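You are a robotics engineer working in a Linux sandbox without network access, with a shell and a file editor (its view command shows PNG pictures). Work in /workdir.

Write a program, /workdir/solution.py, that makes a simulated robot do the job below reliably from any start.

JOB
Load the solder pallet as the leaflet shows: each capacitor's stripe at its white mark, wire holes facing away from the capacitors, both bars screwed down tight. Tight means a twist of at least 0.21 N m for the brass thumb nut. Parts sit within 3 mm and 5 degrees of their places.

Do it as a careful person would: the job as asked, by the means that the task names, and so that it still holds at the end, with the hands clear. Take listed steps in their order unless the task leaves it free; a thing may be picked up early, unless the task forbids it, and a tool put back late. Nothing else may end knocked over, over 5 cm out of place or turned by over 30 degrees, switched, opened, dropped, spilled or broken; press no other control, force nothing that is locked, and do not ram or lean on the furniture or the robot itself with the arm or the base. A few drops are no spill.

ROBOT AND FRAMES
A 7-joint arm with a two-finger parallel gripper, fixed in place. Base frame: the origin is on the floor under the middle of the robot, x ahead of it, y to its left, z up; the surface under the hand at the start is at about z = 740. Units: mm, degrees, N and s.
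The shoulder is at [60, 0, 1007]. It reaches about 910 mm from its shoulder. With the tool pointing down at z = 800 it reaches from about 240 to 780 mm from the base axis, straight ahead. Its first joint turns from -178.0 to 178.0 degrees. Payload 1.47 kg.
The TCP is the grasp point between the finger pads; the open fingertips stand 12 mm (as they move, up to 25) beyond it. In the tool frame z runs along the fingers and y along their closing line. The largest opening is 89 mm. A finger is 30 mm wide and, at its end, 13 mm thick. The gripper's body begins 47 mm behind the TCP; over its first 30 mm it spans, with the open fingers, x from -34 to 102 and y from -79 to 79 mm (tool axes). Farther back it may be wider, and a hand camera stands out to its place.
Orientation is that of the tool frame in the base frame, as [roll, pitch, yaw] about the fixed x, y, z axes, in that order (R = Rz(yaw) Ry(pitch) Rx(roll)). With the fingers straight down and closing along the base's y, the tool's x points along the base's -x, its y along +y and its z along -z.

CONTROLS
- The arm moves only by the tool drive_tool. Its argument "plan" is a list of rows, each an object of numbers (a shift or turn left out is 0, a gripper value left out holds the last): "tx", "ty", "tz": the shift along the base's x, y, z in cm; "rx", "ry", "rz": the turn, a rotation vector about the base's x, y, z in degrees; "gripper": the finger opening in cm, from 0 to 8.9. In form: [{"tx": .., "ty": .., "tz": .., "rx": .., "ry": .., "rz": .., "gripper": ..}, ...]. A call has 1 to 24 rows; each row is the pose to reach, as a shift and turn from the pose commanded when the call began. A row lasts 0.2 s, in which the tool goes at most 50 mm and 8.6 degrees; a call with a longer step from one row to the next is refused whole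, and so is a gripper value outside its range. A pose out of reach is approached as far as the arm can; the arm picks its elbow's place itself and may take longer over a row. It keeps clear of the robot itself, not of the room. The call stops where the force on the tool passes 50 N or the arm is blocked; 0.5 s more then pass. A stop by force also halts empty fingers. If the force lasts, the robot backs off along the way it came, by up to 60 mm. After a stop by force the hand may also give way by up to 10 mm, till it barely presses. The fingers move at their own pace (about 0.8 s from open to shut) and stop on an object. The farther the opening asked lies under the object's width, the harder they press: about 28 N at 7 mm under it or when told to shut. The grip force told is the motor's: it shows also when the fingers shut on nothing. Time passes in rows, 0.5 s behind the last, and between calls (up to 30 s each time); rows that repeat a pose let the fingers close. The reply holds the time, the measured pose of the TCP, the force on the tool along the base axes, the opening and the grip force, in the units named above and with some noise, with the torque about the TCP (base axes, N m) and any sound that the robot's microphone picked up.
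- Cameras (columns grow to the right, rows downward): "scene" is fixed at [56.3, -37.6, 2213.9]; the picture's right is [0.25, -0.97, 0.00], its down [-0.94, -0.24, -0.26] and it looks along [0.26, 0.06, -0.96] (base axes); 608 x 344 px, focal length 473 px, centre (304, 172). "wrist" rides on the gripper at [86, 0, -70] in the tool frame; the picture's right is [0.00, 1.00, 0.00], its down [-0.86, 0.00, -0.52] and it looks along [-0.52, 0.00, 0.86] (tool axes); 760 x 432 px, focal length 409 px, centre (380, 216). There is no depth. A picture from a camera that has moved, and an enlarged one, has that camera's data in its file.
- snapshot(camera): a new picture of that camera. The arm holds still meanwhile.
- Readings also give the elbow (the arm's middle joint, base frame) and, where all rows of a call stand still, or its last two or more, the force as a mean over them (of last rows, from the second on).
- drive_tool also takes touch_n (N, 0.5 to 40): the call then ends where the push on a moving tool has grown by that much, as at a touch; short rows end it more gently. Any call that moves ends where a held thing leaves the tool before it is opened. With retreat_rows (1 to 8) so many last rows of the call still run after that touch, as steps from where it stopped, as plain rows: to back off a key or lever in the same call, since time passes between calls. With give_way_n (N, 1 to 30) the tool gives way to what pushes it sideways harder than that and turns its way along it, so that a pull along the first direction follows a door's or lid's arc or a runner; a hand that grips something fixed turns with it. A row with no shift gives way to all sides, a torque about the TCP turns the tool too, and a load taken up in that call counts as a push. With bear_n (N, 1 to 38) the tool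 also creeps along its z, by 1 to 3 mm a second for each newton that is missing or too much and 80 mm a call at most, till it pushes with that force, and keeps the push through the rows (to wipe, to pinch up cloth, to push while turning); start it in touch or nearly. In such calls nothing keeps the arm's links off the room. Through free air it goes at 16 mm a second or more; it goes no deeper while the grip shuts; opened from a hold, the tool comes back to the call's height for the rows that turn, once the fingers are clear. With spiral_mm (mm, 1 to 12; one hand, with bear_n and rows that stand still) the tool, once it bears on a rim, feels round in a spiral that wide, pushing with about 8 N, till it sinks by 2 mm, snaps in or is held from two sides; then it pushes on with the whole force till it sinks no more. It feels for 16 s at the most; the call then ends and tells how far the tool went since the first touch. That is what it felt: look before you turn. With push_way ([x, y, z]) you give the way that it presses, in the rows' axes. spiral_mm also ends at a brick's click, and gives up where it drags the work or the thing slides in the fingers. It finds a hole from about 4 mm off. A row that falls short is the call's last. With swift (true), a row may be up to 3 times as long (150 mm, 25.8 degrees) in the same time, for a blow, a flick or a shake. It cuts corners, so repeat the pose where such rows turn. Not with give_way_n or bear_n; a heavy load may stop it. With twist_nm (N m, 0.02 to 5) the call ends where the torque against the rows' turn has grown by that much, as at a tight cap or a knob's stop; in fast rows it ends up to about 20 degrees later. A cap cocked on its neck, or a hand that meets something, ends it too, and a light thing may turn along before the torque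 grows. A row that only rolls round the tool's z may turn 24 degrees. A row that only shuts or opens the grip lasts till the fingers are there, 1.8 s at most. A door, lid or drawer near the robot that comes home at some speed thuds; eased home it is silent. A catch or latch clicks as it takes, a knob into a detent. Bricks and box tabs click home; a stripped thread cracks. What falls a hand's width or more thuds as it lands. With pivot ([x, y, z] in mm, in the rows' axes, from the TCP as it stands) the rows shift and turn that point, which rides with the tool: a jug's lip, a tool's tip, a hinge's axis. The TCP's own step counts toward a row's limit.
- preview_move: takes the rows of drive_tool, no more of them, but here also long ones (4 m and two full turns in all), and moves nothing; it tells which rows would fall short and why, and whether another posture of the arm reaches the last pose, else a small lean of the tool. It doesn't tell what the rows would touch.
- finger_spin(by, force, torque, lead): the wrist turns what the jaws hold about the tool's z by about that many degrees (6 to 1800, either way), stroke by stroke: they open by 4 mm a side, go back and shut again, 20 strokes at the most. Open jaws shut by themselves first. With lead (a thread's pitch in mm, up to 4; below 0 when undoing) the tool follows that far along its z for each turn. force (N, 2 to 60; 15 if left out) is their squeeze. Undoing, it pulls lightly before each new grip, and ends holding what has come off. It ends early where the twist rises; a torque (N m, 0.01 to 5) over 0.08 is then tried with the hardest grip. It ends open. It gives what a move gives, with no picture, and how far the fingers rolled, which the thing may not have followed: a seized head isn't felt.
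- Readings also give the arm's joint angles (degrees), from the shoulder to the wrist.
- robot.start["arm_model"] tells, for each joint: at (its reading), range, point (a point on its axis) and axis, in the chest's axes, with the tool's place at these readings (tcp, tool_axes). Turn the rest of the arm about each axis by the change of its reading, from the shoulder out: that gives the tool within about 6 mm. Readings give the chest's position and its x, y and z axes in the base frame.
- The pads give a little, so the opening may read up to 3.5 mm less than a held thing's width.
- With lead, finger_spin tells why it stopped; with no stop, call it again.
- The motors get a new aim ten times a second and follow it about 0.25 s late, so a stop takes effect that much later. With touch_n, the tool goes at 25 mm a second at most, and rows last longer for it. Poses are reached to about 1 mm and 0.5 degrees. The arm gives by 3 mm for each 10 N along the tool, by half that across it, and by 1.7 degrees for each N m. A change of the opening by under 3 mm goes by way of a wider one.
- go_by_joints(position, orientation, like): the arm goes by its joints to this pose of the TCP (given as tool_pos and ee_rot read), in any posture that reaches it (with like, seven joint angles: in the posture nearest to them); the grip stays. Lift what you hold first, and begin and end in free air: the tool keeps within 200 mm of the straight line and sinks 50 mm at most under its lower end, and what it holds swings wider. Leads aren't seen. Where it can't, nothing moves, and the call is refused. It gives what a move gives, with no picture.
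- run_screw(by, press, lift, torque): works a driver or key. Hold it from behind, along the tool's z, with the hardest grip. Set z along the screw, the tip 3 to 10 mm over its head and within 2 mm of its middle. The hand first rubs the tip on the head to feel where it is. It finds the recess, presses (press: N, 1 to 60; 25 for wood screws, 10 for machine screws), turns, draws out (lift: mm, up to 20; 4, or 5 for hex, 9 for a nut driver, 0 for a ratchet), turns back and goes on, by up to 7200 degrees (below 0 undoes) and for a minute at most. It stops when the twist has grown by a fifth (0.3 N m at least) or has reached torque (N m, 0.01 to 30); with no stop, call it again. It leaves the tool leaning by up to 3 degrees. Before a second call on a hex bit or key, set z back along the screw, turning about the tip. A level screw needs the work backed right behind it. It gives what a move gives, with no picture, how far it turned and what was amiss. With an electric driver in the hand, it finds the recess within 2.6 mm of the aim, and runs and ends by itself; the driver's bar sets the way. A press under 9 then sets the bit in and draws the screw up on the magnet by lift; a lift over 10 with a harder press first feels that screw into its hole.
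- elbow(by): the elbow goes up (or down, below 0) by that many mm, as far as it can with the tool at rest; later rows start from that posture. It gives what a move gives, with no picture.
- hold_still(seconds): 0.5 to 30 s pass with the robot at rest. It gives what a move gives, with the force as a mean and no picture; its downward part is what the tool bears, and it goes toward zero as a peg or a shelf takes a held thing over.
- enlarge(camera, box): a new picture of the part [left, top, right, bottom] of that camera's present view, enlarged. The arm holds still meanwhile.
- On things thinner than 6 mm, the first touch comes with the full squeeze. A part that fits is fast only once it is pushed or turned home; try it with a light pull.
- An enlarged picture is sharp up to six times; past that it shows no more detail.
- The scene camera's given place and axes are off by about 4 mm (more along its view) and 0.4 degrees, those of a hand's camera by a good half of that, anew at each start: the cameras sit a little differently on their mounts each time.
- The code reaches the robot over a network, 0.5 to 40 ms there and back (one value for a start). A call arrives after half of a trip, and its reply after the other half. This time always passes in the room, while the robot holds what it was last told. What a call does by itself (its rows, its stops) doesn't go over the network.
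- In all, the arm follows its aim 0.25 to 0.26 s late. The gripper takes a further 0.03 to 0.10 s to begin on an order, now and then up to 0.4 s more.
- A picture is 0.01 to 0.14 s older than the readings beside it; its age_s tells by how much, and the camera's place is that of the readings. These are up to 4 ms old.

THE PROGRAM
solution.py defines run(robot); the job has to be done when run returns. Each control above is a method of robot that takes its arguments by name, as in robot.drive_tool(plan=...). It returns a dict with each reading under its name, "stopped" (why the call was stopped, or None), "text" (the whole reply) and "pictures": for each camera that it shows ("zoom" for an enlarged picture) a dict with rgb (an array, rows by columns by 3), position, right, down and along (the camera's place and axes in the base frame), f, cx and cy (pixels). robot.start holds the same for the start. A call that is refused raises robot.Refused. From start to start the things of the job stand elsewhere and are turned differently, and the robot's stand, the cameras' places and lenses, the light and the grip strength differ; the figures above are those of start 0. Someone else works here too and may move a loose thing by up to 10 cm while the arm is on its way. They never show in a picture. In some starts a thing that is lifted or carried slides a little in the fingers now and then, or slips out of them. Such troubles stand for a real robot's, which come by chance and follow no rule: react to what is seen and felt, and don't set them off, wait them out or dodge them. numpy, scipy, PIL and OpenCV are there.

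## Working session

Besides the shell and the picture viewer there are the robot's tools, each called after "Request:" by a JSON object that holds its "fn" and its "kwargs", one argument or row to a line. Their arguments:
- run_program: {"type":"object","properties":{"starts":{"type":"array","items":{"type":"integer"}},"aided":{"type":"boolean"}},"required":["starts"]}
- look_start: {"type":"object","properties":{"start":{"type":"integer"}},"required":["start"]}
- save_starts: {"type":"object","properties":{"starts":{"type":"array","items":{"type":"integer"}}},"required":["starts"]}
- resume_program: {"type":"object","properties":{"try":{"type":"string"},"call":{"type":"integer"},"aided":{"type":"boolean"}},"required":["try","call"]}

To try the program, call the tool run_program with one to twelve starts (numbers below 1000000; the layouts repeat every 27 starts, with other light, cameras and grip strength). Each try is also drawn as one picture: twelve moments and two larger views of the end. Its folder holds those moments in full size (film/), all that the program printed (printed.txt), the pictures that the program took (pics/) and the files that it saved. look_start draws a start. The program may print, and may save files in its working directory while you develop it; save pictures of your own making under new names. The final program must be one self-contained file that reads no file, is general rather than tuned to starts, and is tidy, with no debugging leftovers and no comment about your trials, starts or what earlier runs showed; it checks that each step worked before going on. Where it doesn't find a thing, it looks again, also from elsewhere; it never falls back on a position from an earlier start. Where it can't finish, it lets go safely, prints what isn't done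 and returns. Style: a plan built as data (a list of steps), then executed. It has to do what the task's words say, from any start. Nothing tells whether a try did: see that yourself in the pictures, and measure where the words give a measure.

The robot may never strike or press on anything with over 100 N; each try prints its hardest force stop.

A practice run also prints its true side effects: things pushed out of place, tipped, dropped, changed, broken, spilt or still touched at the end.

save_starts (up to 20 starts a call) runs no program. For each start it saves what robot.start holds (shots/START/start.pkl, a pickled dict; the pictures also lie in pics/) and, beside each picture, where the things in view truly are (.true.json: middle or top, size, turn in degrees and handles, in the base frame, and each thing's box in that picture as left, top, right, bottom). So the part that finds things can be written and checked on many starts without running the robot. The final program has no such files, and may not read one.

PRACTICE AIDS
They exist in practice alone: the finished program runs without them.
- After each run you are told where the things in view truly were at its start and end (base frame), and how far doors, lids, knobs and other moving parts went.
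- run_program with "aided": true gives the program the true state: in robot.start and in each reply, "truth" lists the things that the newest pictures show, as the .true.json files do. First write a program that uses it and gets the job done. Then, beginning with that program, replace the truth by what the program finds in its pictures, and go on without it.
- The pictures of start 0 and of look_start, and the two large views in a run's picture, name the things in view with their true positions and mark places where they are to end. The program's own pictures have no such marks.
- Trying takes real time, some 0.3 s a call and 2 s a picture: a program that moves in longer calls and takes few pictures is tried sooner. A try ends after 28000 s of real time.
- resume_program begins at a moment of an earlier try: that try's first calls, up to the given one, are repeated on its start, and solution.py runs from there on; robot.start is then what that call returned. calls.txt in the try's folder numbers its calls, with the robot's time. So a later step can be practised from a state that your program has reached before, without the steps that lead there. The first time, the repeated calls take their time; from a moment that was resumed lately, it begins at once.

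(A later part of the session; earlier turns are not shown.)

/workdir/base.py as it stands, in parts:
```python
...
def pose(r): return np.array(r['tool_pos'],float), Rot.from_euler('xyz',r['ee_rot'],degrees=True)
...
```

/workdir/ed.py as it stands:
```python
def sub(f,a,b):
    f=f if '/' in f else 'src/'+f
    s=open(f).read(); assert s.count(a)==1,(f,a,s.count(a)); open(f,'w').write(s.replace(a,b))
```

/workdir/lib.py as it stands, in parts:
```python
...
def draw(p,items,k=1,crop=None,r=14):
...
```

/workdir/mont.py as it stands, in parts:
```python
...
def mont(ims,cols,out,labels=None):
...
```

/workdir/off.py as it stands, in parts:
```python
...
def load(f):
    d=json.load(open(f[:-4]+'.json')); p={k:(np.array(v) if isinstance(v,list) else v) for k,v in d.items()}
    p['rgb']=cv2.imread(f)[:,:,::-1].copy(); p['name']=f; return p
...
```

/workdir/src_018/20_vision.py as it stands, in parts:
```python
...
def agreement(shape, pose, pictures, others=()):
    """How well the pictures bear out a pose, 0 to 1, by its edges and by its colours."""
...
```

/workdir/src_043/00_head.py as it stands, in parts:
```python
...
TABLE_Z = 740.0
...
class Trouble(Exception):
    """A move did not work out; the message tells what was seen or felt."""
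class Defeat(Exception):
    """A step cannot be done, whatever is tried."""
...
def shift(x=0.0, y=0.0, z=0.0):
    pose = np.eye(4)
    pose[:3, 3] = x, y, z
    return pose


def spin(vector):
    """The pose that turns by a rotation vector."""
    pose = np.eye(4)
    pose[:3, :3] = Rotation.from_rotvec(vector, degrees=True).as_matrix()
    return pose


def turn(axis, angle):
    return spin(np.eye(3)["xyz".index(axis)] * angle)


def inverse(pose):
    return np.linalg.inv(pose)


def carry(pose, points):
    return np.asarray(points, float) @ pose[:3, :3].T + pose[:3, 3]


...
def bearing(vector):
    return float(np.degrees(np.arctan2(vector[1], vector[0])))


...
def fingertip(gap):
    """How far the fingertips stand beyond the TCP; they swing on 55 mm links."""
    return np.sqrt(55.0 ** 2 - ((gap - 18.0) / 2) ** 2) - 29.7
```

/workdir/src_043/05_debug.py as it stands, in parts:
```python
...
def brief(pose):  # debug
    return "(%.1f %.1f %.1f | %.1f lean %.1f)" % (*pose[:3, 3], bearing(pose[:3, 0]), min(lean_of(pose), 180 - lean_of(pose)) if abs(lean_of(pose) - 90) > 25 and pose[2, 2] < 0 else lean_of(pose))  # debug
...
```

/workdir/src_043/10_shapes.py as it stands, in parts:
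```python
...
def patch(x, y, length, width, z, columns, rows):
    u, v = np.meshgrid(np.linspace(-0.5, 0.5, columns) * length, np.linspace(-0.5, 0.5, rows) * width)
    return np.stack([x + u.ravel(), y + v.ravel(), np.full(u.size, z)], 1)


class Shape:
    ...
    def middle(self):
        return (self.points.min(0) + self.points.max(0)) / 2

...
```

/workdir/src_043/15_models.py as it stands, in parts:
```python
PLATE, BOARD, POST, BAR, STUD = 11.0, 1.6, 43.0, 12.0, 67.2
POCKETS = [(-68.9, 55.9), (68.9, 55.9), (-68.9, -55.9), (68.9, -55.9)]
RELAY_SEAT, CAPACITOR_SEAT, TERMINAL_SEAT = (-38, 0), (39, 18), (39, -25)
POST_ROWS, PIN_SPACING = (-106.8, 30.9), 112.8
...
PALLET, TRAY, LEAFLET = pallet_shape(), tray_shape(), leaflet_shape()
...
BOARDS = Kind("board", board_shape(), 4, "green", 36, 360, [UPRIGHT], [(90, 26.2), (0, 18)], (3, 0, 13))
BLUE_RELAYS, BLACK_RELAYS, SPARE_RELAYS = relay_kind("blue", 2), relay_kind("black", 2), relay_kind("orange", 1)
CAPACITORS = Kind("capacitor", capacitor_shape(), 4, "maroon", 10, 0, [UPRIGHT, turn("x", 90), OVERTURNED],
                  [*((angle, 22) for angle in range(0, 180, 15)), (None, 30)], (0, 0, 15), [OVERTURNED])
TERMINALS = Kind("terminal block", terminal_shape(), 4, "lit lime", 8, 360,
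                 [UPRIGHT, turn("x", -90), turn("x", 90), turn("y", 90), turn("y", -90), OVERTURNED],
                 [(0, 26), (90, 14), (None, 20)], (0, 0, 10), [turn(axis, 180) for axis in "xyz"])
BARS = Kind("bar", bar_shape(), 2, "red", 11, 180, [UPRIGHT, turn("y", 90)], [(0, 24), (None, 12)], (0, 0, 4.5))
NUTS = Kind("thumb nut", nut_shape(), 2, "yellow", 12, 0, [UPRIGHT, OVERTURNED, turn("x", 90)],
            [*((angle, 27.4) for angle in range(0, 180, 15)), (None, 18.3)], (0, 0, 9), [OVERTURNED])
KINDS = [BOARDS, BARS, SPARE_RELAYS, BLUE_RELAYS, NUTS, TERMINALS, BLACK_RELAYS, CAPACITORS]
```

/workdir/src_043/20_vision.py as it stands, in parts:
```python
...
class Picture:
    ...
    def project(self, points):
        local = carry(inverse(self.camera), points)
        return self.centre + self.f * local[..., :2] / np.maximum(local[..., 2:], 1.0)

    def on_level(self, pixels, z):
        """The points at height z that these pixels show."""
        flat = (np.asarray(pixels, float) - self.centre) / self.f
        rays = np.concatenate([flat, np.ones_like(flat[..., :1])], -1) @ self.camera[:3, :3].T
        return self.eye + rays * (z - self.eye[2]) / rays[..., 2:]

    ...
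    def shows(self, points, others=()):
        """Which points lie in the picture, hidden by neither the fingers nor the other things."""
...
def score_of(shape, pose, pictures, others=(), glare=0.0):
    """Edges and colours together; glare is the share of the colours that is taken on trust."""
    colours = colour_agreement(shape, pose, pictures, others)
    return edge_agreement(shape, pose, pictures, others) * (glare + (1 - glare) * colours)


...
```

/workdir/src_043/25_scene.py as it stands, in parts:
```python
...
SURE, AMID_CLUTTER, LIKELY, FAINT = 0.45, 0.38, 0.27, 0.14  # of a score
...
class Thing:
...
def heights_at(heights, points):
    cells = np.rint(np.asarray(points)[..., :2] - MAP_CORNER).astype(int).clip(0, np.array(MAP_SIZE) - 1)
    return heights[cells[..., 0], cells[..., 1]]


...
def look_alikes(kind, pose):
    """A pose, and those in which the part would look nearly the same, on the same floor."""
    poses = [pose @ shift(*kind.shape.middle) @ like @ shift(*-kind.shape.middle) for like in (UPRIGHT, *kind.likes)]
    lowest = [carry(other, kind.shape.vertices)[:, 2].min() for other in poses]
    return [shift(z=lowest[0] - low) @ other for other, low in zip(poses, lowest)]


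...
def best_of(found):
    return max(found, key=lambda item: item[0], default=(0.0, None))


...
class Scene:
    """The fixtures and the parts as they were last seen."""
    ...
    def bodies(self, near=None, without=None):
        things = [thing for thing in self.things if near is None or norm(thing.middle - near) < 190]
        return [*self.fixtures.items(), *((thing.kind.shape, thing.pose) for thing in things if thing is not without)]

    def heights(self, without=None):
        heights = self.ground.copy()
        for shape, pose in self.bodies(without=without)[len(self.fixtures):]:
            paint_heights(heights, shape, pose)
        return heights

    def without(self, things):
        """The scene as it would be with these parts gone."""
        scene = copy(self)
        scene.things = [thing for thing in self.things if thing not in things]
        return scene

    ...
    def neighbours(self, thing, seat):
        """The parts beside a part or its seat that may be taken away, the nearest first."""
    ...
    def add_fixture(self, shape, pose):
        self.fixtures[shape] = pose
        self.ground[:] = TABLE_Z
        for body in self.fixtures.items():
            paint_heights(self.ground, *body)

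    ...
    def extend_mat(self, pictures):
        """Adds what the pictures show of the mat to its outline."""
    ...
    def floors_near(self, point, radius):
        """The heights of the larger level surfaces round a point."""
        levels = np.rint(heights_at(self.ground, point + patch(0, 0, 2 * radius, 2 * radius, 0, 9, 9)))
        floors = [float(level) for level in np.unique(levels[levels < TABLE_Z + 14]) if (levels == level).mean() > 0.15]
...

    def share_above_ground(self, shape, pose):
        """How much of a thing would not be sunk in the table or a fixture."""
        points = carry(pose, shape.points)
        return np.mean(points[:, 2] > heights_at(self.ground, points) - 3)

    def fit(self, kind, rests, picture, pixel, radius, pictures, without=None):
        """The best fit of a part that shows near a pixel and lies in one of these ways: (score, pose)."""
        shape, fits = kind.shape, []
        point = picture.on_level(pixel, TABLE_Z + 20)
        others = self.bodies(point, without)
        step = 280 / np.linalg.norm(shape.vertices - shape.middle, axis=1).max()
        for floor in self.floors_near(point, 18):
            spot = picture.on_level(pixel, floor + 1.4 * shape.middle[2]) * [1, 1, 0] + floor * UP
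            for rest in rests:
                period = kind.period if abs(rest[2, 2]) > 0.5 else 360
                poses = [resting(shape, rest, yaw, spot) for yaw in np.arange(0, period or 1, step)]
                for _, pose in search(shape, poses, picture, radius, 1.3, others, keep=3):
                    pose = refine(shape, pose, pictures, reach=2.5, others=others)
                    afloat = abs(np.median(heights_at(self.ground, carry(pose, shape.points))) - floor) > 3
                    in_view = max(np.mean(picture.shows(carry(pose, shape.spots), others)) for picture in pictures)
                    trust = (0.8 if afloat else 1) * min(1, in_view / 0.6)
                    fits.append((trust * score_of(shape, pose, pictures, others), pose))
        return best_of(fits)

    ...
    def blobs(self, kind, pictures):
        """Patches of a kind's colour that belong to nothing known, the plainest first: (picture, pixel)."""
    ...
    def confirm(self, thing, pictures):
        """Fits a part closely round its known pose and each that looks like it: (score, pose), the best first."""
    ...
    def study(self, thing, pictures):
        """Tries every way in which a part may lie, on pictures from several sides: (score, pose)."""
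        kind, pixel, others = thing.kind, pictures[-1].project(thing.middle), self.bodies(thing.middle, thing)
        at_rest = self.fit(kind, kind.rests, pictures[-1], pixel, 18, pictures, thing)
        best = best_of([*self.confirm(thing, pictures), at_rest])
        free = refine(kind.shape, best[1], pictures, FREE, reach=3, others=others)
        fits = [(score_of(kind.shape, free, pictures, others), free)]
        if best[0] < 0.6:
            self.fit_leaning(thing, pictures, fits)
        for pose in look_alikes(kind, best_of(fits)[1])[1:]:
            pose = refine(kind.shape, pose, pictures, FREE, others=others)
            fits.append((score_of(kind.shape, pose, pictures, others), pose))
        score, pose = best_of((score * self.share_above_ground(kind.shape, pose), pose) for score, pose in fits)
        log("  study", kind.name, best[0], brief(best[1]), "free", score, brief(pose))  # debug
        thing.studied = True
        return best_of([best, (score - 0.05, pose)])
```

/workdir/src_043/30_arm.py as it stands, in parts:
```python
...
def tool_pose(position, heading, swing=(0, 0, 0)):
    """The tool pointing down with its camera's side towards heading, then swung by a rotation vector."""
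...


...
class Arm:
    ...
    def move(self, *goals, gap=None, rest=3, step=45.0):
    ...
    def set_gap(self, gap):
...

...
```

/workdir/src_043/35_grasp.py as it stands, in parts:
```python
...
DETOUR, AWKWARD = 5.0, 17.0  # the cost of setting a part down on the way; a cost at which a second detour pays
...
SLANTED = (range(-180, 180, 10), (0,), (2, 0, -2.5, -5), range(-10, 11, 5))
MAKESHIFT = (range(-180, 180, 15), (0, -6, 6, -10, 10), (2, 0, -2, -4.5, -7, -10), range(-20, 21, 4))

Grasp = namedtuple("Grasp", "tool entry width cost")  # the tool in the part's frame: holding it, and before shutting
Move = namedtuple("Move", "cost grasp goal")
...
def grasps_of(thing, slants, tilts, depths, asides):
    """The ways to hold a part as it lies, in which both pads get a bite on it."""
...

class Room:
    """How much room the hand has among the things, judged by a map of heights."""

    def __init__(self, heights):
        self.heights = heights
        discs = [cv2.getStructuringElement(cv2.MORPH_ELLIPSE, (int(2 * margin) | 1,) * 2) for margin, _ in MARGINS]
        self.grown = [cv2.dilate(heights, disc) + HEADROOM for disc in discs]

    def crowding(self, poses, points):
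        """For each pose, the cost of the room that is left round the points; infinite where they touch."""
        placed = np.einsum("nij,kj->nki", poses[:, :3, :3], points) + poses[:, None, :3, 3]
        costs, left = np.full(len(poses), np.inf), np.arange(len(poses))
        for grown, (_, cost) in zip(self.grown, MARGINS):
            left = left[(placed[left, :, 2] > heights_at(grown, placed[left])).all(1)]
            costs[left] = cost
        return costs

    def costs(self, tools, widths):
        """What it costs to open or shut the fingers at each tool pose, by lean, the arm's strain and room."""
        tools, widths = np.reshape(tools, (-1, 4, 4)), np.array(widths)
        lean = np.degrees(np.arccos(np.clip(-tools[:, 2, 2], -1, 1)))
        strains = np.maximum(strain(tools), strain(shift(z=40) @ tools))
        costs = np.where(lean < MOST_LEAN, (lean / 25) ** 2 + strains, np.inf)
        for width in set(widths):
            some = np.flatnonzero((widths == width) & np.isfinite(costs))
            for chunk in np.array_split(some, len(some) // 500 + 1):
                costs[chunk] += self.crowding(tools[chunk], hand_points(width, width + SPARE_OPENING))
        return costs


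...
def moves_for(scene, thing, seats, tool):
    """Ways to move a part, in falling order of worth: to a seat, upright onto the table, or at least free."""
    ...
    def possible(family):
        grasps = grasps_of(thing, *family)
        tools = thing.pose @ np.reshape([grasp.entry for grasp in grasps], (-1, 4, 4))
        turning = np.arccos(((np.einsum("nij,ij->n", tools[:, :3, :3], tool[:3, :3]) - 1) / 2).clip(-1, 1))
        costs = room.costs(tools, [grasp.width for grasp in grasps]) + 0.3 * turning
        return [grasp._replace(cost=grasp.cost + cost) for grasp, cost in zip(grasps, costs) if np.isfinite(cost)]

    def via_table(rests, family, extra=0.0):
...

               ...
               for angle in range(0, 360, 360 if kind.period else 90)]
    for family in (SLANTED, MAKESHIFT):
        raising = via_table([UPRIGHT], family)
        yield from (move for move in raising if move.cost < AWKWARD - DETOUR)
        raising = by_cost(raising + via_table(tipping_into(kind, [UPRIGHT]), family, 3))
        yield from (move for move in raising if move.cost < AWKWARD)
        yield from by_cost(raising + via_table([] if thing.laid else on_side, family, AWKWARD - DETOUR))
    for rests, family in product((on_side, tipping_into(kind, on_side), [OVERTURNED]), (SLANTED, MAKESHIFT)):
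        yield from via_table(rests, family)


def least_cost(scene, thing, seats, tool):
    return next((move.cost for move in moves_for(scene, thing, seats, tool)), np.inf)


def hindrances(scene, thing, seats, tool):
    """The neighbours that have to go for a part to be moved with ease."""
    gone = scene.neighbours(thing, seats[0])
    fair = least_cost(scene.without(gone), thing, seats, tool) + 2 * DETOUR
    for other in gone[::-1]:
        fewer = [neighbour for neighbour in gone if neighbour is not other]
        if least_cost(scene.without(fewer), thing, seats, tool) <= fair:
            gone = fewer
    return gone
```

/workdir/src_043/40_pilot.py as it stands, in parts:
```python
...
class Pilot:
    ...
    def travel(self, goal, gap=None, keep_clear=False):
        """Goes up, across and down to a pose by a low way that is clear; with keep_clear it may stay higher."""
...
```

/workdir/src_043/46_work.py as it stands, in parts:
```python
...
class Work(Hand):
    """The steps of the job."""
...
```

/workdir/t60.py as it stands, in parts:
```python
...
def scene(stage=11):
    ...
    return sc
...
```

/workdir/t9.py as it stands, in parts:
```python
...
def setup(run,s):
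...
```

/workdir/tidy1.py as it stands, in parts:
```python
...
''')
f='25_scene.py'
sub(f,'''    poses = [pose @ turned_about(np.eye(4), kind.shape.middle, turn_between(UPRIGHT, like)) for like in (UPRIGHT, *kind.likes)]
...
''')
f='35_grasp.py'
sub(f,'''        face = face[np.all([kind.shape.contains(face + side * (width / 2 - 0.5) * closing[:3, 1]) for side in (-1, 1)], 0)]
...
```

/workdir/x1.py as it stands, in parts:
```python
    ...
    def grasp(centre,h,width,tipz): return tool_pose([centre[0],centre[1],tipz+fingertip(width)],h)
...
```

```bash
cd /workdir; export OMP_NUM_THREADS=1 OPENBLAS_NUM_THREADS=1
python - <<'E'
from ed import sub
sub('35_grasp.py','''MAKESHIFT = (range(-180, 180, 15), (0, -6, 6, -10, 10), (2, 0, -2, -4.5, -7, -10), range(-20, 21, 4))
''','''MAKESHIFT = (range(-180, 180, 15), (0, -6, 6, -10, 10), (2, 0, -2, -4.5, -7, -10), range(-20, 21, 4))
PINCH = ()  # not along any of the part's faces
''')
sub('35_grasp.py','''class Room:
''','''def pinches_of(thing):
    """The ways to pinch a part from straight above, whatever edges or corners it turns to the pads."""
    points, grasps = carry(thing.pose, thing.kind.shape.points), []
    for heading, aside, depth in product(range(0, 360, 15), range(-24, 25, 3), range(4, 23, 2)):
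        tips = tool_pose((*thing.middle[:2], points[:, 2].max() - depth), heading) @ shift(aside)
        x, y, z = carry(inverse(tips), points).T
        beside, pinched = y[abs(x) < 13], y[(abs(x) < 13) & (z < -1.5)]
        if len(pinched) and max(10, np.ptp(beside) - 3) < np.ptp(pinched) < 70:
            width = round(np.ptp(pinched))
            tool = inverse(thing.pose) @ tips @ shift(0, pinched.min() + width / 2, -fingertip(width))
            grasps.append(Grasp(tool, tool, width, 0.25 * (abs(aside) + width - depth)))
    return grasps


class Room:
''')
sub('35_grasp.py','''        grasps = grasps_of(thing, *family)
''','''        grasps = pinches_of(thing) if family is PINCH else grasps_of(thing, *family)
''')
sub('35_grasp.py','''        yield from via_table(rests, family)

''','''        yield from via_table(rests, family)
    yield from via_table([thing.pose], PINCH, AWKWARD)

''')
sub('35_grasp.py','''    for other in gone[::-1]:
''','''    if gone and np.isinf(fair):
        beneath = hindrances(scene.without(gone), thing, seats, tool)
        return beneath and gone + beneath
    for other in gone[::-1]:
''')
E
cat > t63.py <<'E'
# states of run 042 rebuilt offline
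from t9 import *
import lib,pickle; lib.log=lambda *a:None
def state(s,stage,bars=0):
    pic,P,pal,L=setup('042',s); sc=Scene(); sc.add_fixture(PALLET,pal)
    m=re.findall(r'fixture True \S+ \((.*?)\| (\S+)',L)[-1]; sc.add_fixture(TRAY,shift(*map(float,m[0].split()))@turn('z',float(m[1])))
    sc.extend_mat([pic(n) for n in list(P)[1:7]])
    for n,(k,o) in enumerate(((BOARDS,(0,0,0)),(BLUE_RELAYS,(*RELAY_SEAT,BOARD)),(CAPACITORS,(*CAPACITOR_SEAT,BOARD)),(TERMINALS,(*TERMINAL_SEAT,BOARD)))):
        for i,(x,y) in enumerate(POCKETS):
            if 4*n+i<stage: t=Thing(BLACK_RELAYS if n==1 and i>1 else k,pal@shift(x,y,PLATE)@shift(*o),.8); t.place=True; sc.things.append(t)
    for x in POST_ROWS[:bars]: b=Thing(BARS,pal@shift(x,0,POST),.9); b.place=True; sc.things.append(b)
    return sc,pic,P,pal
tool=tool_pose((450,0,900),0)
def tell(sc,th,seat):
    t=time.time(); mv=next(moves_for(sc,th,[seat],tool),None)
    print(th.kind.name,mv and (round(mv.cost,1),mv.grasp.width,brief(th.pose@mv.grasp.entry),'tip',round((th.pose@mv.grasp.entry)[2,3]-fingertip(mv.grasp.width),1),brief(mv.goal)),'top',carry(th.pose,th.kind.shape.points)[:,2].max().round(1),round(time.time()-t,1),flush=True)
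    t=time.time(); g=hindrances(sc,th,[seat],tool); print('  hindrances',[o.kind.name for o in g],round(least_cost(sc.without(g),th,[seat],tool),1),round(time.time()-t,1),flush=True)
if __name__=='__main__':
    sc,pic,P,pal=state(253,15); th=Thing(TERMINALS,shift(480.5,173.4,763.9)@turn('z',163)@turn('x',90),.5); sc.things.append(th)
    s,th.pose=sc.study(th,[pic(825,60),pic(827),pic(830)]); print(s,brief(th.pose),th.pose[:3,:3].round(2))
    tell(sc,th,pal@shift(*POCKETS[3],PLATE)@shift(*TERMINAL_SEAT,BOARD)); a=th.pose
    sc,pic,P,pal=state(259,16,2); th=Thing(NUTS,shift(518.2,101.1,751),.5); sc.things.append(th)
    L=open('runs/042_start259/log.txt').read().splitlines()[1443:1500]; ns=[int(l.split()[0][1:]) for l in L if ' enlarge ' in l][:3]; print(ns)
    s,T=sc.study(th,[pic(ns[0],60),pic(ns[1]),pic(ns[2])]); th.pose=T@turn('z',bearing(T[2,:2])-90); print(s,brief(th.pose),th.middle)
    tell(sc,th,pal@shift(POST_ROWS[0],0,61.6)); pickle.dump((a,th.pose),open('p042.pkl','wb'))
    mont([draw(pic(n),[(th.kind.shape,th.pose)]) for n in ns]+[cv2.imread(setup('042',253)[1][n]) for n in (825,827,830)],3,'view/a.png',ns+[825,827,830])
E
python t63.py; python - <<'E'
import cv2; im=cv2.imread('/workdir/view/a.png'); print(im.shape); cv2.imwrite('/workdir/view/a.png',cv2.resize(im,(1200,1200*im.shape[0]//im.shape[1]),interpolation=cv2.INTER_AREA))
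E
```

```text
0.35695113904766373 (488.9 156.0 757.9 | -179.5 lean 90.0) [[-1.    0.   -0.01]
 [-0.01 -0.    1.  ]
 [ 0.    1.    0.  ]]
terminal block (np.float64(31.0), 28, '(500.9 157.0 785.9 | -45.0 lean 0.0)', 'tip', np.float64(760.8), '(455.0 -271.2 746.9 | -29.5 lean 90.0)') top 764.8 4.1
  hindrances ['capacitor'] 24.9 14.3
[922, 924, 927]
0.7079169319588772 (521.2 110.8 760.0 | -20.9 lean 53.7) [518.54723087 103.89061302 765.3843222 ]
thumb nut None top 781.8 5.2
  hindrances ['bar'] 23.7 22.0
(864, 2280, 3)
```

View /workdir/view/a.png

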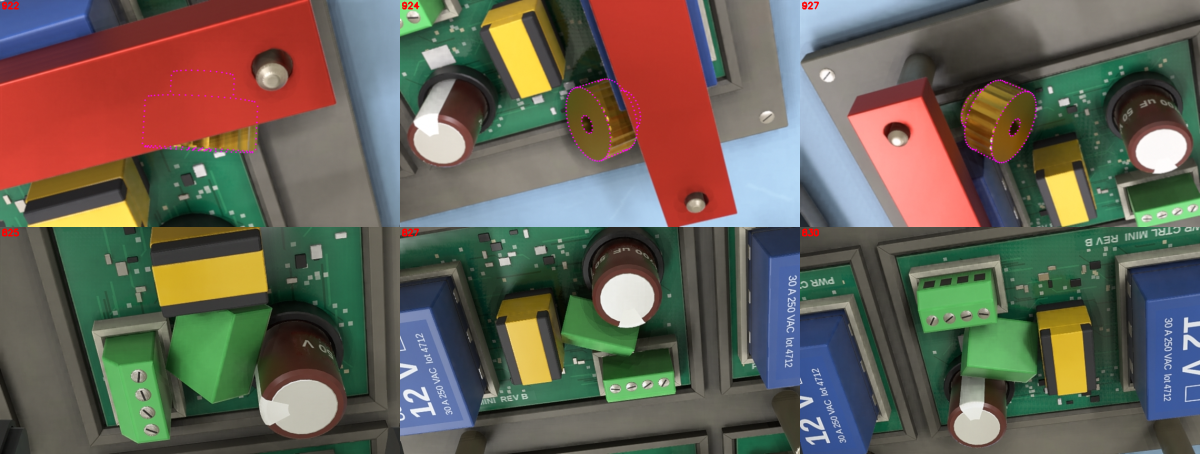

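```bash
cd /workdir; export OMP_NUM_THREADS=1 OPENBLAS_NUM_THREADS=1; cat > t64.py <<'E'
from t63 import *
sc,pic,P,pal=state(253,15); seat=pal@shift(*POCKETS[3],PLATE)@shift(*TERMINAL_SEAT,BOARD)
R=seat.copy(); R[:3,3]=0
T=shift(488.4,158.8,770.7)@spin([-27.89,-136.33,-1.47])@R; print(brief(T))
th=Thing(TERMINALS,T,.8); sc.things.append(th); print(score_of(th.kind.shape,T,[pic(827),pic(830)],sc.bodies(th.middle,th)),th.middle)
tell(sc,th,seat)
sc2=sc.without(sc.neighbours(th,seat)); tell(sc2,th,seat)
E
python t64.py; cat > t65.py <<'E'
from t60 import *
import t63
tool=t63.tool; base=scene(16)
for name,stage,pose,r in pickle.load(open('bad1.pkl','rb'))+pickle.load(open('bad2.pkl','rb')):
    kind=[k for k in KINDS if k.name==name][0]; sc=copy(base); sc.things=base.things[:stage]
    if kind is NUTS:
        for x in POST_ROWS: b=Thing(BARS,pal@shift(x,0,POST),.9); b.place=True; sc.things.append(b)
    th=Thing(kind,pose,.8); sc.things.append(th)
    seat=pal@shift(*POCKETS[3],PLATE)@shift(*{'b':RELAY_SEAT,'c':CAPACITOR_SEAT,'t':TERMINAL_SEAT}[kind.name[0]],BOARD) if kind is not NUTS else pal@shift(30.9,0,61.6)
    print(r,end=' '); t63.tell(sc,th,seat)
E
timeout 500 python t65.py | sed 's/np.float64//g'
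```

```text
(488.4 158.8 770.7 | -110.7 lean 40.9)
0.8648598304613758 [482.07013308 160.25657754 762.96413116]
terminal block (np.float64(28.2), 27, '(500.9 150.9 781.6 | -30.0 lean 0.0)', 'tip', np.float64(756.5), '(443.8 -281.9 757.8 | 99.3 lean 40.9)') top 776.5 4.6
  hindrances [] 28.2 28.3
terminal block (np.float64(21.7), 29, '(483.2 160.3 787.5 | 90.0 lean 0.0)', 'tip', np.float64(762.5), '(443.8 -281.9 757.8 | 99.3 lean 40.9)') top 776.5 7.3
  hindrances [] 21.7 11.8
cleared terminal block None top 774.0 0.9
  hindrances ['black relay'] 1.6 1.2
cleared terminal block ((22.6), 16, '(628.4 26.7 785.0 | 15.0 lean 0.0)', 'tip', (759.7), '(550.1 -259.9 759.9 | 139.2 lean 0.0)') top 773.7 4.8
  hindrances [] 22.6 12.4
cleared terminal block ((23.7), 15, '(523.0 -103.7 781.2 | -45.0 lean 0.0)', 'tip', (755.9), '(539.9 -259.7 746.9 | -91.9 lean 90.0)') top 767.9 4.5
  hindrances [] 23.7 10.8
cleared thumb nut None top 772.1 6.7
  hindrances ['terminal block'] 13.3 21.4
none thumb nut ((23.2), 14, '(637.3 -107.3 781.4 | -45.0 lean 0.0)', 'tip', (756.1), '(550.0 -260.0 758.3 | 18.2 lean 0.0)') top 772.1 5.0
  hindrances [] 23.2 22.1
cleared terminal block ((21.4), 13, '(425.9 42.9 783.6 | 30.0 lean 0.0)', 'tip', (758.4), '(552.5 -250.2 752.9 | -103.5 lean 90.0)') top 778.4 5.5
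  hindrances [] 21.4 14.5
cleared capacitor ((23.7), 11, '(541.0 34.4 784.9 | 90.0 lean 0.0)', 'tip', (759.7), '(541.7 -247.0 751.0 | 32.8 lean 90.0)') top 775.7 8.7
  hindrances ['blue relay'] 12.8 9.4
cleared capacitor ((21.2), 11, '(421.3 31.5 784.9 | 45.0 lean 0.0)', 'tip', (759.7), '(556.1 -245.9 751.0 | -23.5 lean 90.0)') top 775.7 5.9
  hindrances [] 21.2 14.4
cleared terminal block ((23.8), 11, '(642.7 -23.2 783.1 | 15.0 lean 0.0)', 'tip', (757.9), '(543.4 -252.4 746.9 | -139.0 lean 90.0)') top 767.9 4.8
  hindrances ['blue relay'] 13.3 10.4
none thumb nut ((20.2), 12, '(410.0 35.6 783.2 | -0.0 lean 0.0)', 'tip', (758.0), '(549.7 -250.9 753.7 | 1.8 lean 90.0)') top 780.0 7.5
  hindrances [] 20.2 19.1
cleared capacitor ((21.7), 10, '(521.5 46.6 784.9 | 45.0 lean 0.0)', 'tip', (759.7), '(535.1 -256.2 751.0 | 75.7 lean 90.0)') top 775.7 5.3
  hindrances [] 21.7 12.2
cleared thumb nut ((20.8), 14, '(634.4 31.0 785.3 | -0.0 lean 0.0)', 'tip', (760.0), '(541.5 -256.6 753.7 | 68.2 lean 90.0)') top 780.0 5.0
  hindrances [] 20.8 16.6
cleared terminal block ((22.8), 10, '(569.3 -13.7 784.9 | 0.0 lean 0.0)', 'tip', (759.7), '(549.9 -260.1 759.9 | -51.7 lean 0.0)') top 773.7 5.4
  hindrances [] 22.8 14.0
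none thumb nut ((23.6), 24, '(549.8 -17.2 786.4 | 75.0 lean 0.0)', 'tip', (761.2), '(552.9 -251.3 753.7 | -18.2 lean 90.0)') top 781.2 5.0
  hindrances [] 23.6 15.5
cleared terminal block None top 774.0 0.8
  hindrances ['capacitor'] 6.3 1.2
cleared thumb nut ((29.1), 18, '(525.7 -19.9 798.5 | -60.0 lean 0.0)', 'tip', (773.2), '(551.2 -250.9 753.7 | -7.6 lean 90.0)') top 781.2 4.1
  hindrances ['bar'] 20.4 6.2
cleared thumb nut ((22.6), 20, '(597.6 -10.2 786.5 | 75.0 lean 0.0)', 'tip', (761.2), '(550.4 -250.9 753.7 | -2.5 lean 90.0)') top 781.2 4.8
  hindrances ['capacitor'] 18.3 5.8
cleared thumb nut ((22.8), 16, '(416.7 35.2 785.3 | 0.0 lean 0.0)', 'tip', (760.0), '(552.8 -251.3 753.7 | -18.2 lean 90.0)') top 780.0 4.8
  hindrances [] 22.8 16.4
```

```bash
cd /workdir; export OMP_NUM_THREADS=1 OPENBLAS_NUM_THREADS=1
python - <<'E'
from ed import sub
sub('35_grasp.py','0.25 * (abs(aside) + width - depth)','0.6 * abs(aside) - 0.25 * depth')
sub('35_grasp.py','''    yield from via_table([thing.pose], PINCH, AWKWARD)
''','''    if thing.failures > 1:
        yield from via_table([thing.pose], PINCH, 2 * AWKWARD)
''')
sub('25_scene.py','''    def share_above_ground(self''','''    def tops_near(self, thing):
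        """The heights of the level tops of the other parts round a part."""
        levels = np.rint(heights_at(self.heights(thing), thing.middle + patch(0, 0, 60, 60, 0, 15, 15)))
        return [float(level) for level in np.unique(levels[levels > TABLE_Z + 25]) if (levels == level).mean() > 0.04]

    def share_above_ground(self''')
sub('25_scene.py','''pictures, without=None):
        """The best fit of a part that shows near a pixel and lies in one of these ways: (score, pose)."""''','''pictures, without=None, floors=None):
        """The best fit of a part that shows near a pixel and lies in one of these ways: (score, pose)."""''')
sub('25_scene.py','''        for floor in self.floors_near(point, 18):''','''        for floor in self.floors_near(point, 18) if floors is None else floors:''')
sub('25_scene.py','''        for pose in look_alikes(kind, best_of(fits)[1])[1:]:''','''        if best_of([best, *fits])[0] < SURE:
            best = best_of([best, self.fit(kind, kind.rests, pictures[-1], pixel, 30, pictures, thing,
                                           self.tops_near(thing))])
        for pose in look_alikes(kind, best_of(fits)[1])[1:]:''')
E
cat > t66.py <<'E'
from t63 import *
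ims=[]
for start,ns in (((397.4,12.5,751,7.7),(238,240,243)),((406.5,10,751,-2),(246,248,251)),((400.3,11.2,751,-2),(253,256,259))):
    sc,pic,P,pal=state(254,7); th=Thing(BLACK_RELAYS,shift(*start[:3])@turn('z',start[3]),.4); sc.things.append(th)
    ps=[pic(ns[0],60),pic(ns[1]),pic(ns[2])]; t=time.time(); print(sc.tops_near(th))
    s,T=sc.study(th,ps); print(s,brief(T),round(time.time()-t,1),flush=True); th.pose=T
    print([(round(a,2),brief(b)) for a,b in sc.confirm(th,ps[:1])])
    ims+=[cv2.resize(draw(p,[(th.kind.shape,T)]),(400,227),interpolation=cv2.INTER_AREA) for p in ps]
mont(ims,3,'view/a.png',list(range(9)))
E
python t66.py
```

```text
[777.0]
0.3103397776306069 (385.8 11.7 797.8 | -15.7 lean 60.2) 13.3
[(0.38, '(388.1 12.5 797.8 | -14.0 lean 60.2)'), (0.37, '(396.4 20.2 812.1 | 86.9 lean 61.9)'), (0.36, '(373.6 28.0 798.2 | -87.4 lean 61.9)'), (0.34, '(385.4 36.9 812.5 | 162.9 lean 60.2)')]
[]
0.274834857486102 (393.5 48.8 802.2 | -11.8 lean 75.2) 11.0
[(0.38, '(393.9 48.9 802.2 | -10.9 lean 75.2)'), (0.32, '(403.7 33.1 811.2 | -107.6 lean 111.3)'), (0.3, '(384.9 21.9 809.8 | 166.3 lean 104.8)'), (0.29, '(376.4 38.6 800.5 | 73.5 lean 68.7)')]
[777.0]
0.2629540370292701 (403.3 -0.4 787.7 | 13.7 lean 87.4) 13.5
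[(0.45, '(403.3 -1.1 787.7 | 13.7 lean 87.4)'), (0.38, '(395.6 28.2 789.1 | -167.0 lean 92.6)'), (0.36, '(413.3 14.8 794.9 | 103.6 lean 62.0)'), (0.34, '(387.8 9.2 781.0 | -76.6 lean 62.0)')]
```

View /workdir/view/a.png

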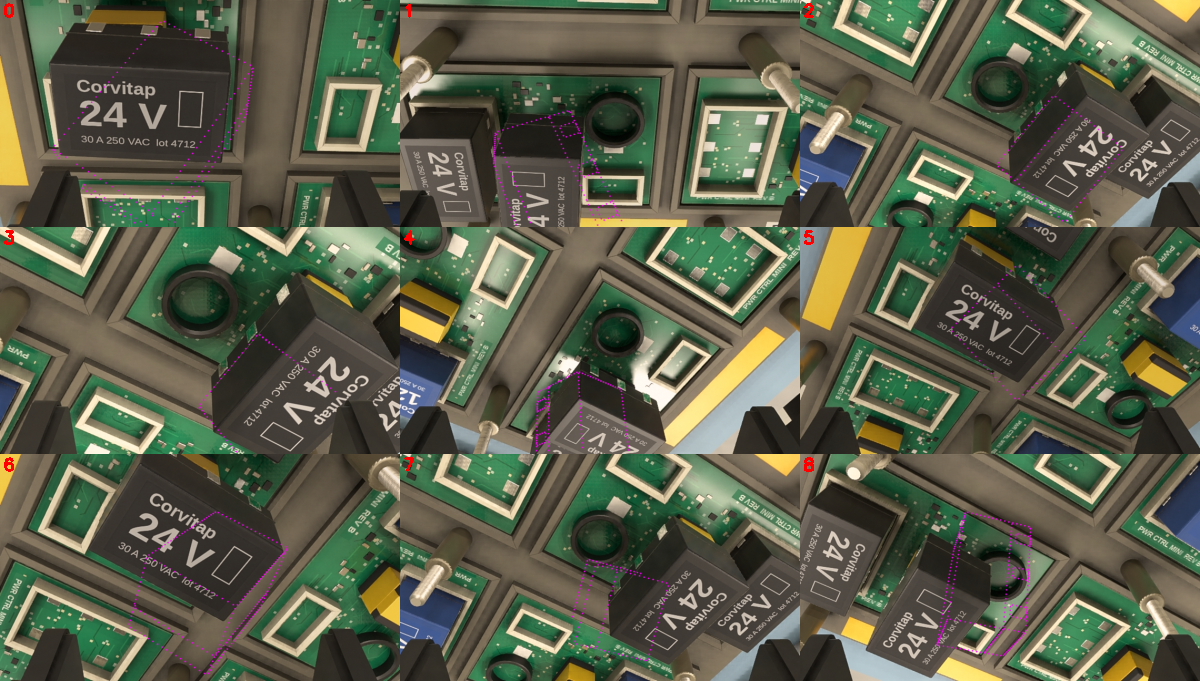

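```bash
cd /workdir; export OMP_NUM_THREADS=1 OPENBLAS_NUM_THREADS=1
python - <<'E'
from ed import sub
sub('25_scene.py','''        if best_of([best, *fits])[0] < SURE:
            best = best_of([best, self.fit(kind, kind.rests, pictures[-1], pixel, 30, pictures, thing,
                                           self.tops_near(thing))])
''','')
sub('25_scene.py','''    def tops_near(self, thing):
        """The heights of the level tops of the other parts round a part."""
        levels = np.rint(heights_at(self.heights(thing), thing.middle + patch(0, 0, 60, 60, 0, 15, 15)))
''','''    def tops_near(self, point):
        """The heights of the level tops of the parts round a point."""
        levels = np.rint(heights_at(self.heights(), point + patch(0, 0, 60, 60, 0, 15, 15)))
''')
E
cat > t67.py <<'E'
from t63 import *
L=open('runs/042_start254/log.txt').read().splitlines()[354:1500]; ns=[int(l.split()[0][1:]) for l in L if ' snapshot ' in l]
sc,pic,P,pal=state(254,7)
for k in range(0,8,2):
    ps=[pic(n) for n in ns[k:k+2]]; print(ns[k:k+2]); n=0
    for p,px in sc.blobs(BLACK_RELAYS,ps)[:12]:
        pt=p.on_level(px,TABLE_Z+60); tops=sc.tops_near(pt)
        if tops:
            t=time.time(); s,T=sc.fit(BLACK_RELAYS,BLACK_RELAYS.rests,p,px,20,[q for q in ps if q is p or q.shows(pt[None])[0]],None,tops); print('  ',pt.round(),tops,round(s,2),T is not None and brief(T),round(time.time()-t,1),flush=True)
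E
python t67.py
```

```text
[232, 235]
   [418.  59. 800.] [782.0] 0.34 (395.3 38.7 797.8 | 116.4 lean 90.0) 0.9
   [418.  60. 800.] [782.0] 0.33 (426.7 69.4 806.8 | -101.3 lean 90.0) 0.8
   [407.  36. 800.] [777.0, 782.0] 0.38 (396.4 37.5 792.8 | 39.2 lean 90.0) 1.9
   [419. 100. 800.] [782.0] 0.31 (429.0 83.6 806.8 | -94.6 lean 90.0) 0.7
   [417. 100. 800.] [782.0] 0.25 (423.9 86.1 782.0 | 0.3 lean 0.0) 0.7
   [509. 102. 800.] [782.0] 0.23 (491.4 104.9 811.6 | 90.0 lean 0.0) 0.8
   [327.  98. 800.] [782.0] 0.26 (337.9 104.9 782.0 | 89.8 lean 0.0) 0.7
   [470. 111. 800.] [782.0] 0.23 (450.2 104.9 782.0 | 89.9 lean 0.0) 0.7
   [326.  95. 800.] [782.0] 0.27 (337.9 104.9 782.0 | 89.8 lean 0.0) 0.7
   [471. 109. 800.] [782.0] 0.21 (449.2 104.9 782.0 | 89.9 lean 0.0) 0.8
   [368. 110. 800.] [782.0] 0.34 (355.5 104.9 782.0 | 89.8 lean 0.0) 0.6
[261, 264]
   [410.  59. 800.] [782.0] 0.35 (387.6 39.3 797.8 | -153.6 lean 90.0) 1.0
   [411. 102. 800.] [782.0] 0.34 (420.0 105.5 806.8 | -89.8 lean 90.0) 0.8
   [320.  99. 800.] [782.0] 0.23 (336.5 104.4 806.8 | -92.8 lean 90.0) 0.9
   [359. 110. 800.] [782.0] 0.25 (330.2 105.2 782.0 | 89.9 lean 0.0) 0.9
   [412.  99. 800.] [782.0] 0.34 (420.0 105.5 806.8 | -89.7 lean 90.0) 0.8
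   [403.  27. 800.] [777.0] 0.38 (392.9 12.8 801.8 | 130.9 lean 90.0) 1.0
[290, 292]
   [507. -90. 800.] [777.0, 782.0] 0.14 (513.7 -108.2 777.0 | 154.6 lean 0.0) 1.2
[319, 321]
```

```bash
cd /workdir; export OMP_NUM_THREADS=1 OPENBLAS_NUM_THREADS=1
cat > t68.py <<'E'
from t63 import *
sc,pic,P,pal=state(254,7); ims=[]
for ns in ((232,235),(261,264),(238,240,243),(253,256,259)):
    ps=[pic(n) for n in ns]; p=ps[-1]
    s,T=sc.fit(BLACK_RELAYS,BLACK_RELAYS.rests,p,p.project(np.array([378,30,797.])),15,ps,None,[777.]); print(s,brief(T),agreement(BLACK_RELAYS.shape,T,ps,sc.bodies()))
    if len(ns)==2: ims+=[draw(q,[(BLACK_RELAYS.shape,T)],2,70)[:260,:300] for q in ps]
mont([cv2.resize(i,(300,260)) for i in ims],4,'view/a.png',list(range(4)))
E
python t68.py; grep -n "def score_of" -A12 src/20_vision.py
```

```text
0.3879557130754643 (389.6 21.0 777.0 | -1.5 lean 0.0) (0.5245058544125044, 0.9245743155479431)
0.44126933654443906 (387.4 20.6 777.0 | 177.0 lean 0.0) (0.5607925143175813, 0.9835842251777649)
0.6600334507782012 (379.3 30.1 777.0 | 87.6 lean 0.0) (0.8431183969837119, 0.9785598516464233)
0.6539329866090736 (379.4 30.1 777.0 | 87.8 lean 0.0) (0.8257824829140444, 0.989868700504303)
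171:def score_of(shape, pose, pictures, others=(), glare=0.0):
172-    """Edges and colours together; glare is the share of the colours that is taken on trust."""
173-    colours = colour_agreement(shape, pose, pictures, others)
174-    return edge_agreement(shape, pose, pictures, others) * (glare + (1 - glare) * colours)
175-
176-
177-def slide(shape, poses, picture, radius, grain, others=()):
178-    """Slides each pose up to radius over the picture, in steps of about grain, to where it matches best."""
179-    middle = carry(poses[0], shape.middle)
180-    zoom = min(1.0, 1 / (grain * picture.scale(middle)))
181-    span = int(radius * picture.scale(middle) * zoom) + 1
182-    outline = picture.project(np.vstack([carry(pose, np.vstack([shape.points, shape.spots])) for pose in poses]))
183-    size = np.array(picture.rgb.shape[1::-1])
```

```bash
cd /workdir; export OMP_NUM_THREADS=1 OPENBLAS_NUM_THREADS=1; cp src_043/25_scene.py src/25_scene.py; diff -r src src_043
cat > x8.py <<'E'
MOST_MOVES = 12
_insert = Work.insert
_count = [0]
def _dropping(self, place, seat):
    rng = np.random.default_rng(int(abs(self.scene.fixtures[PALLET][0, 3]) * 1000) + _count[0])
    if len(self.filled) == 5 and place not in self.filled and _count[0] < 3:
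        _count[0] += 1
        pocket = POCKETS[0]
        spot = carry(self.scene.fixtures[PALLET], (pocket[0] + rng.uniform(19, 27), pocket[1] + rng.uniform(-7, 3), 52))
        pose = shift(*spot - seat[:3, 3]) @ seat @ turn("z", rng.uniform(-60, 60))
        self.travel(pose @ inverse(self.hold.pose))
        log("FORCED DROP", place.kind.name, _count[0], spot)
        self.arm.set_gap(self.hold.width + 12)
        self.arm.move(shift(z=30) @ self.arm.tool)
        self.arm.set_gap(self.hold.width - 8)
        raise Trouble("dropped on purpose")
    return _insert(self, place, seat)
Work.insert = _dropping
_fill = Work.fill
MOST_MOVES = 22
_plan = make_plan
def make_plan():
    s = _plan()
    return [s[i] for i in (0, 1, 2, 3, 6, 10, 14, 15)] + s[-1:]
_examine = Work.examine
def _capped(self, thing):
    if _time.process_time() > 420:
        raise Defeat("out of time")
    return _examine(self, thing)
Work.examine = _capped
_pinches = pinches_of
def pinches_of(thing):
    g = _pinches(thing)
    log("PINCHES", len(g))
    return g
E
python build.py x8.py; python chk.py | grep -v "unused local"
```

```text
diff -r src/35_grasp.py src_043/35_grasp.py
13d12
< PINCH = ()  # not along any of the part's faces
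62,75d60
< def pinches_of(thing):
<     """The ways to pinch a part from straight above, whatever edges or corners it turns to the pads."""
<     points, grasps = carry(thing.pose, thing.kind.shape.points), []
<     for heading, aside, depth in product(range(0, 360, 15), range(-24, 25, 3), range(4, 23, 2)):
<         tips = tool_pose((*thing.middle[:2], points[:, 2].max() - depth), heading) @ shift(aside)
<         x, y, z = carry(inverse(tips), points).T
<         beside, pinched = y[abs(x) < 13], y[(abs(x) < 13) & (z < -1.5)]
<         if len(pinched) and max(10, np.ptp(beside) - 3) < np.ptp(pinched) < 70:
<             width = round(np.ptp(pinched))
<             tool = inverse(thing.pose) @ tips @ shift(0, pinched.min() + width / 2, -fingertip(width))
<             grasps.append(Grasp(tool, tool, width, 0.6 * abs(aside) - 0.25 * depth))
<     return grasps
< 
< 
166c151
<         grasps = pinches_of(thing) if family is PINCH else grasps_of(thing, *family)
---
>         grasps = grasps_of(thing, *family)
193,194d177
<     if thing.failures > 1:
<         yield from via_table([thing.pose], PINCH, 2 * AWKWARD)
205,207d187
<     if gone and np.isinf(fair):
<         beneath = hindrances(scene.without(gone), thing, seats, tool)
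<         return beneath and gone + beneath
2360 lines
unused {'_fill', '_pickle', 'run'}
unused methods set()
```

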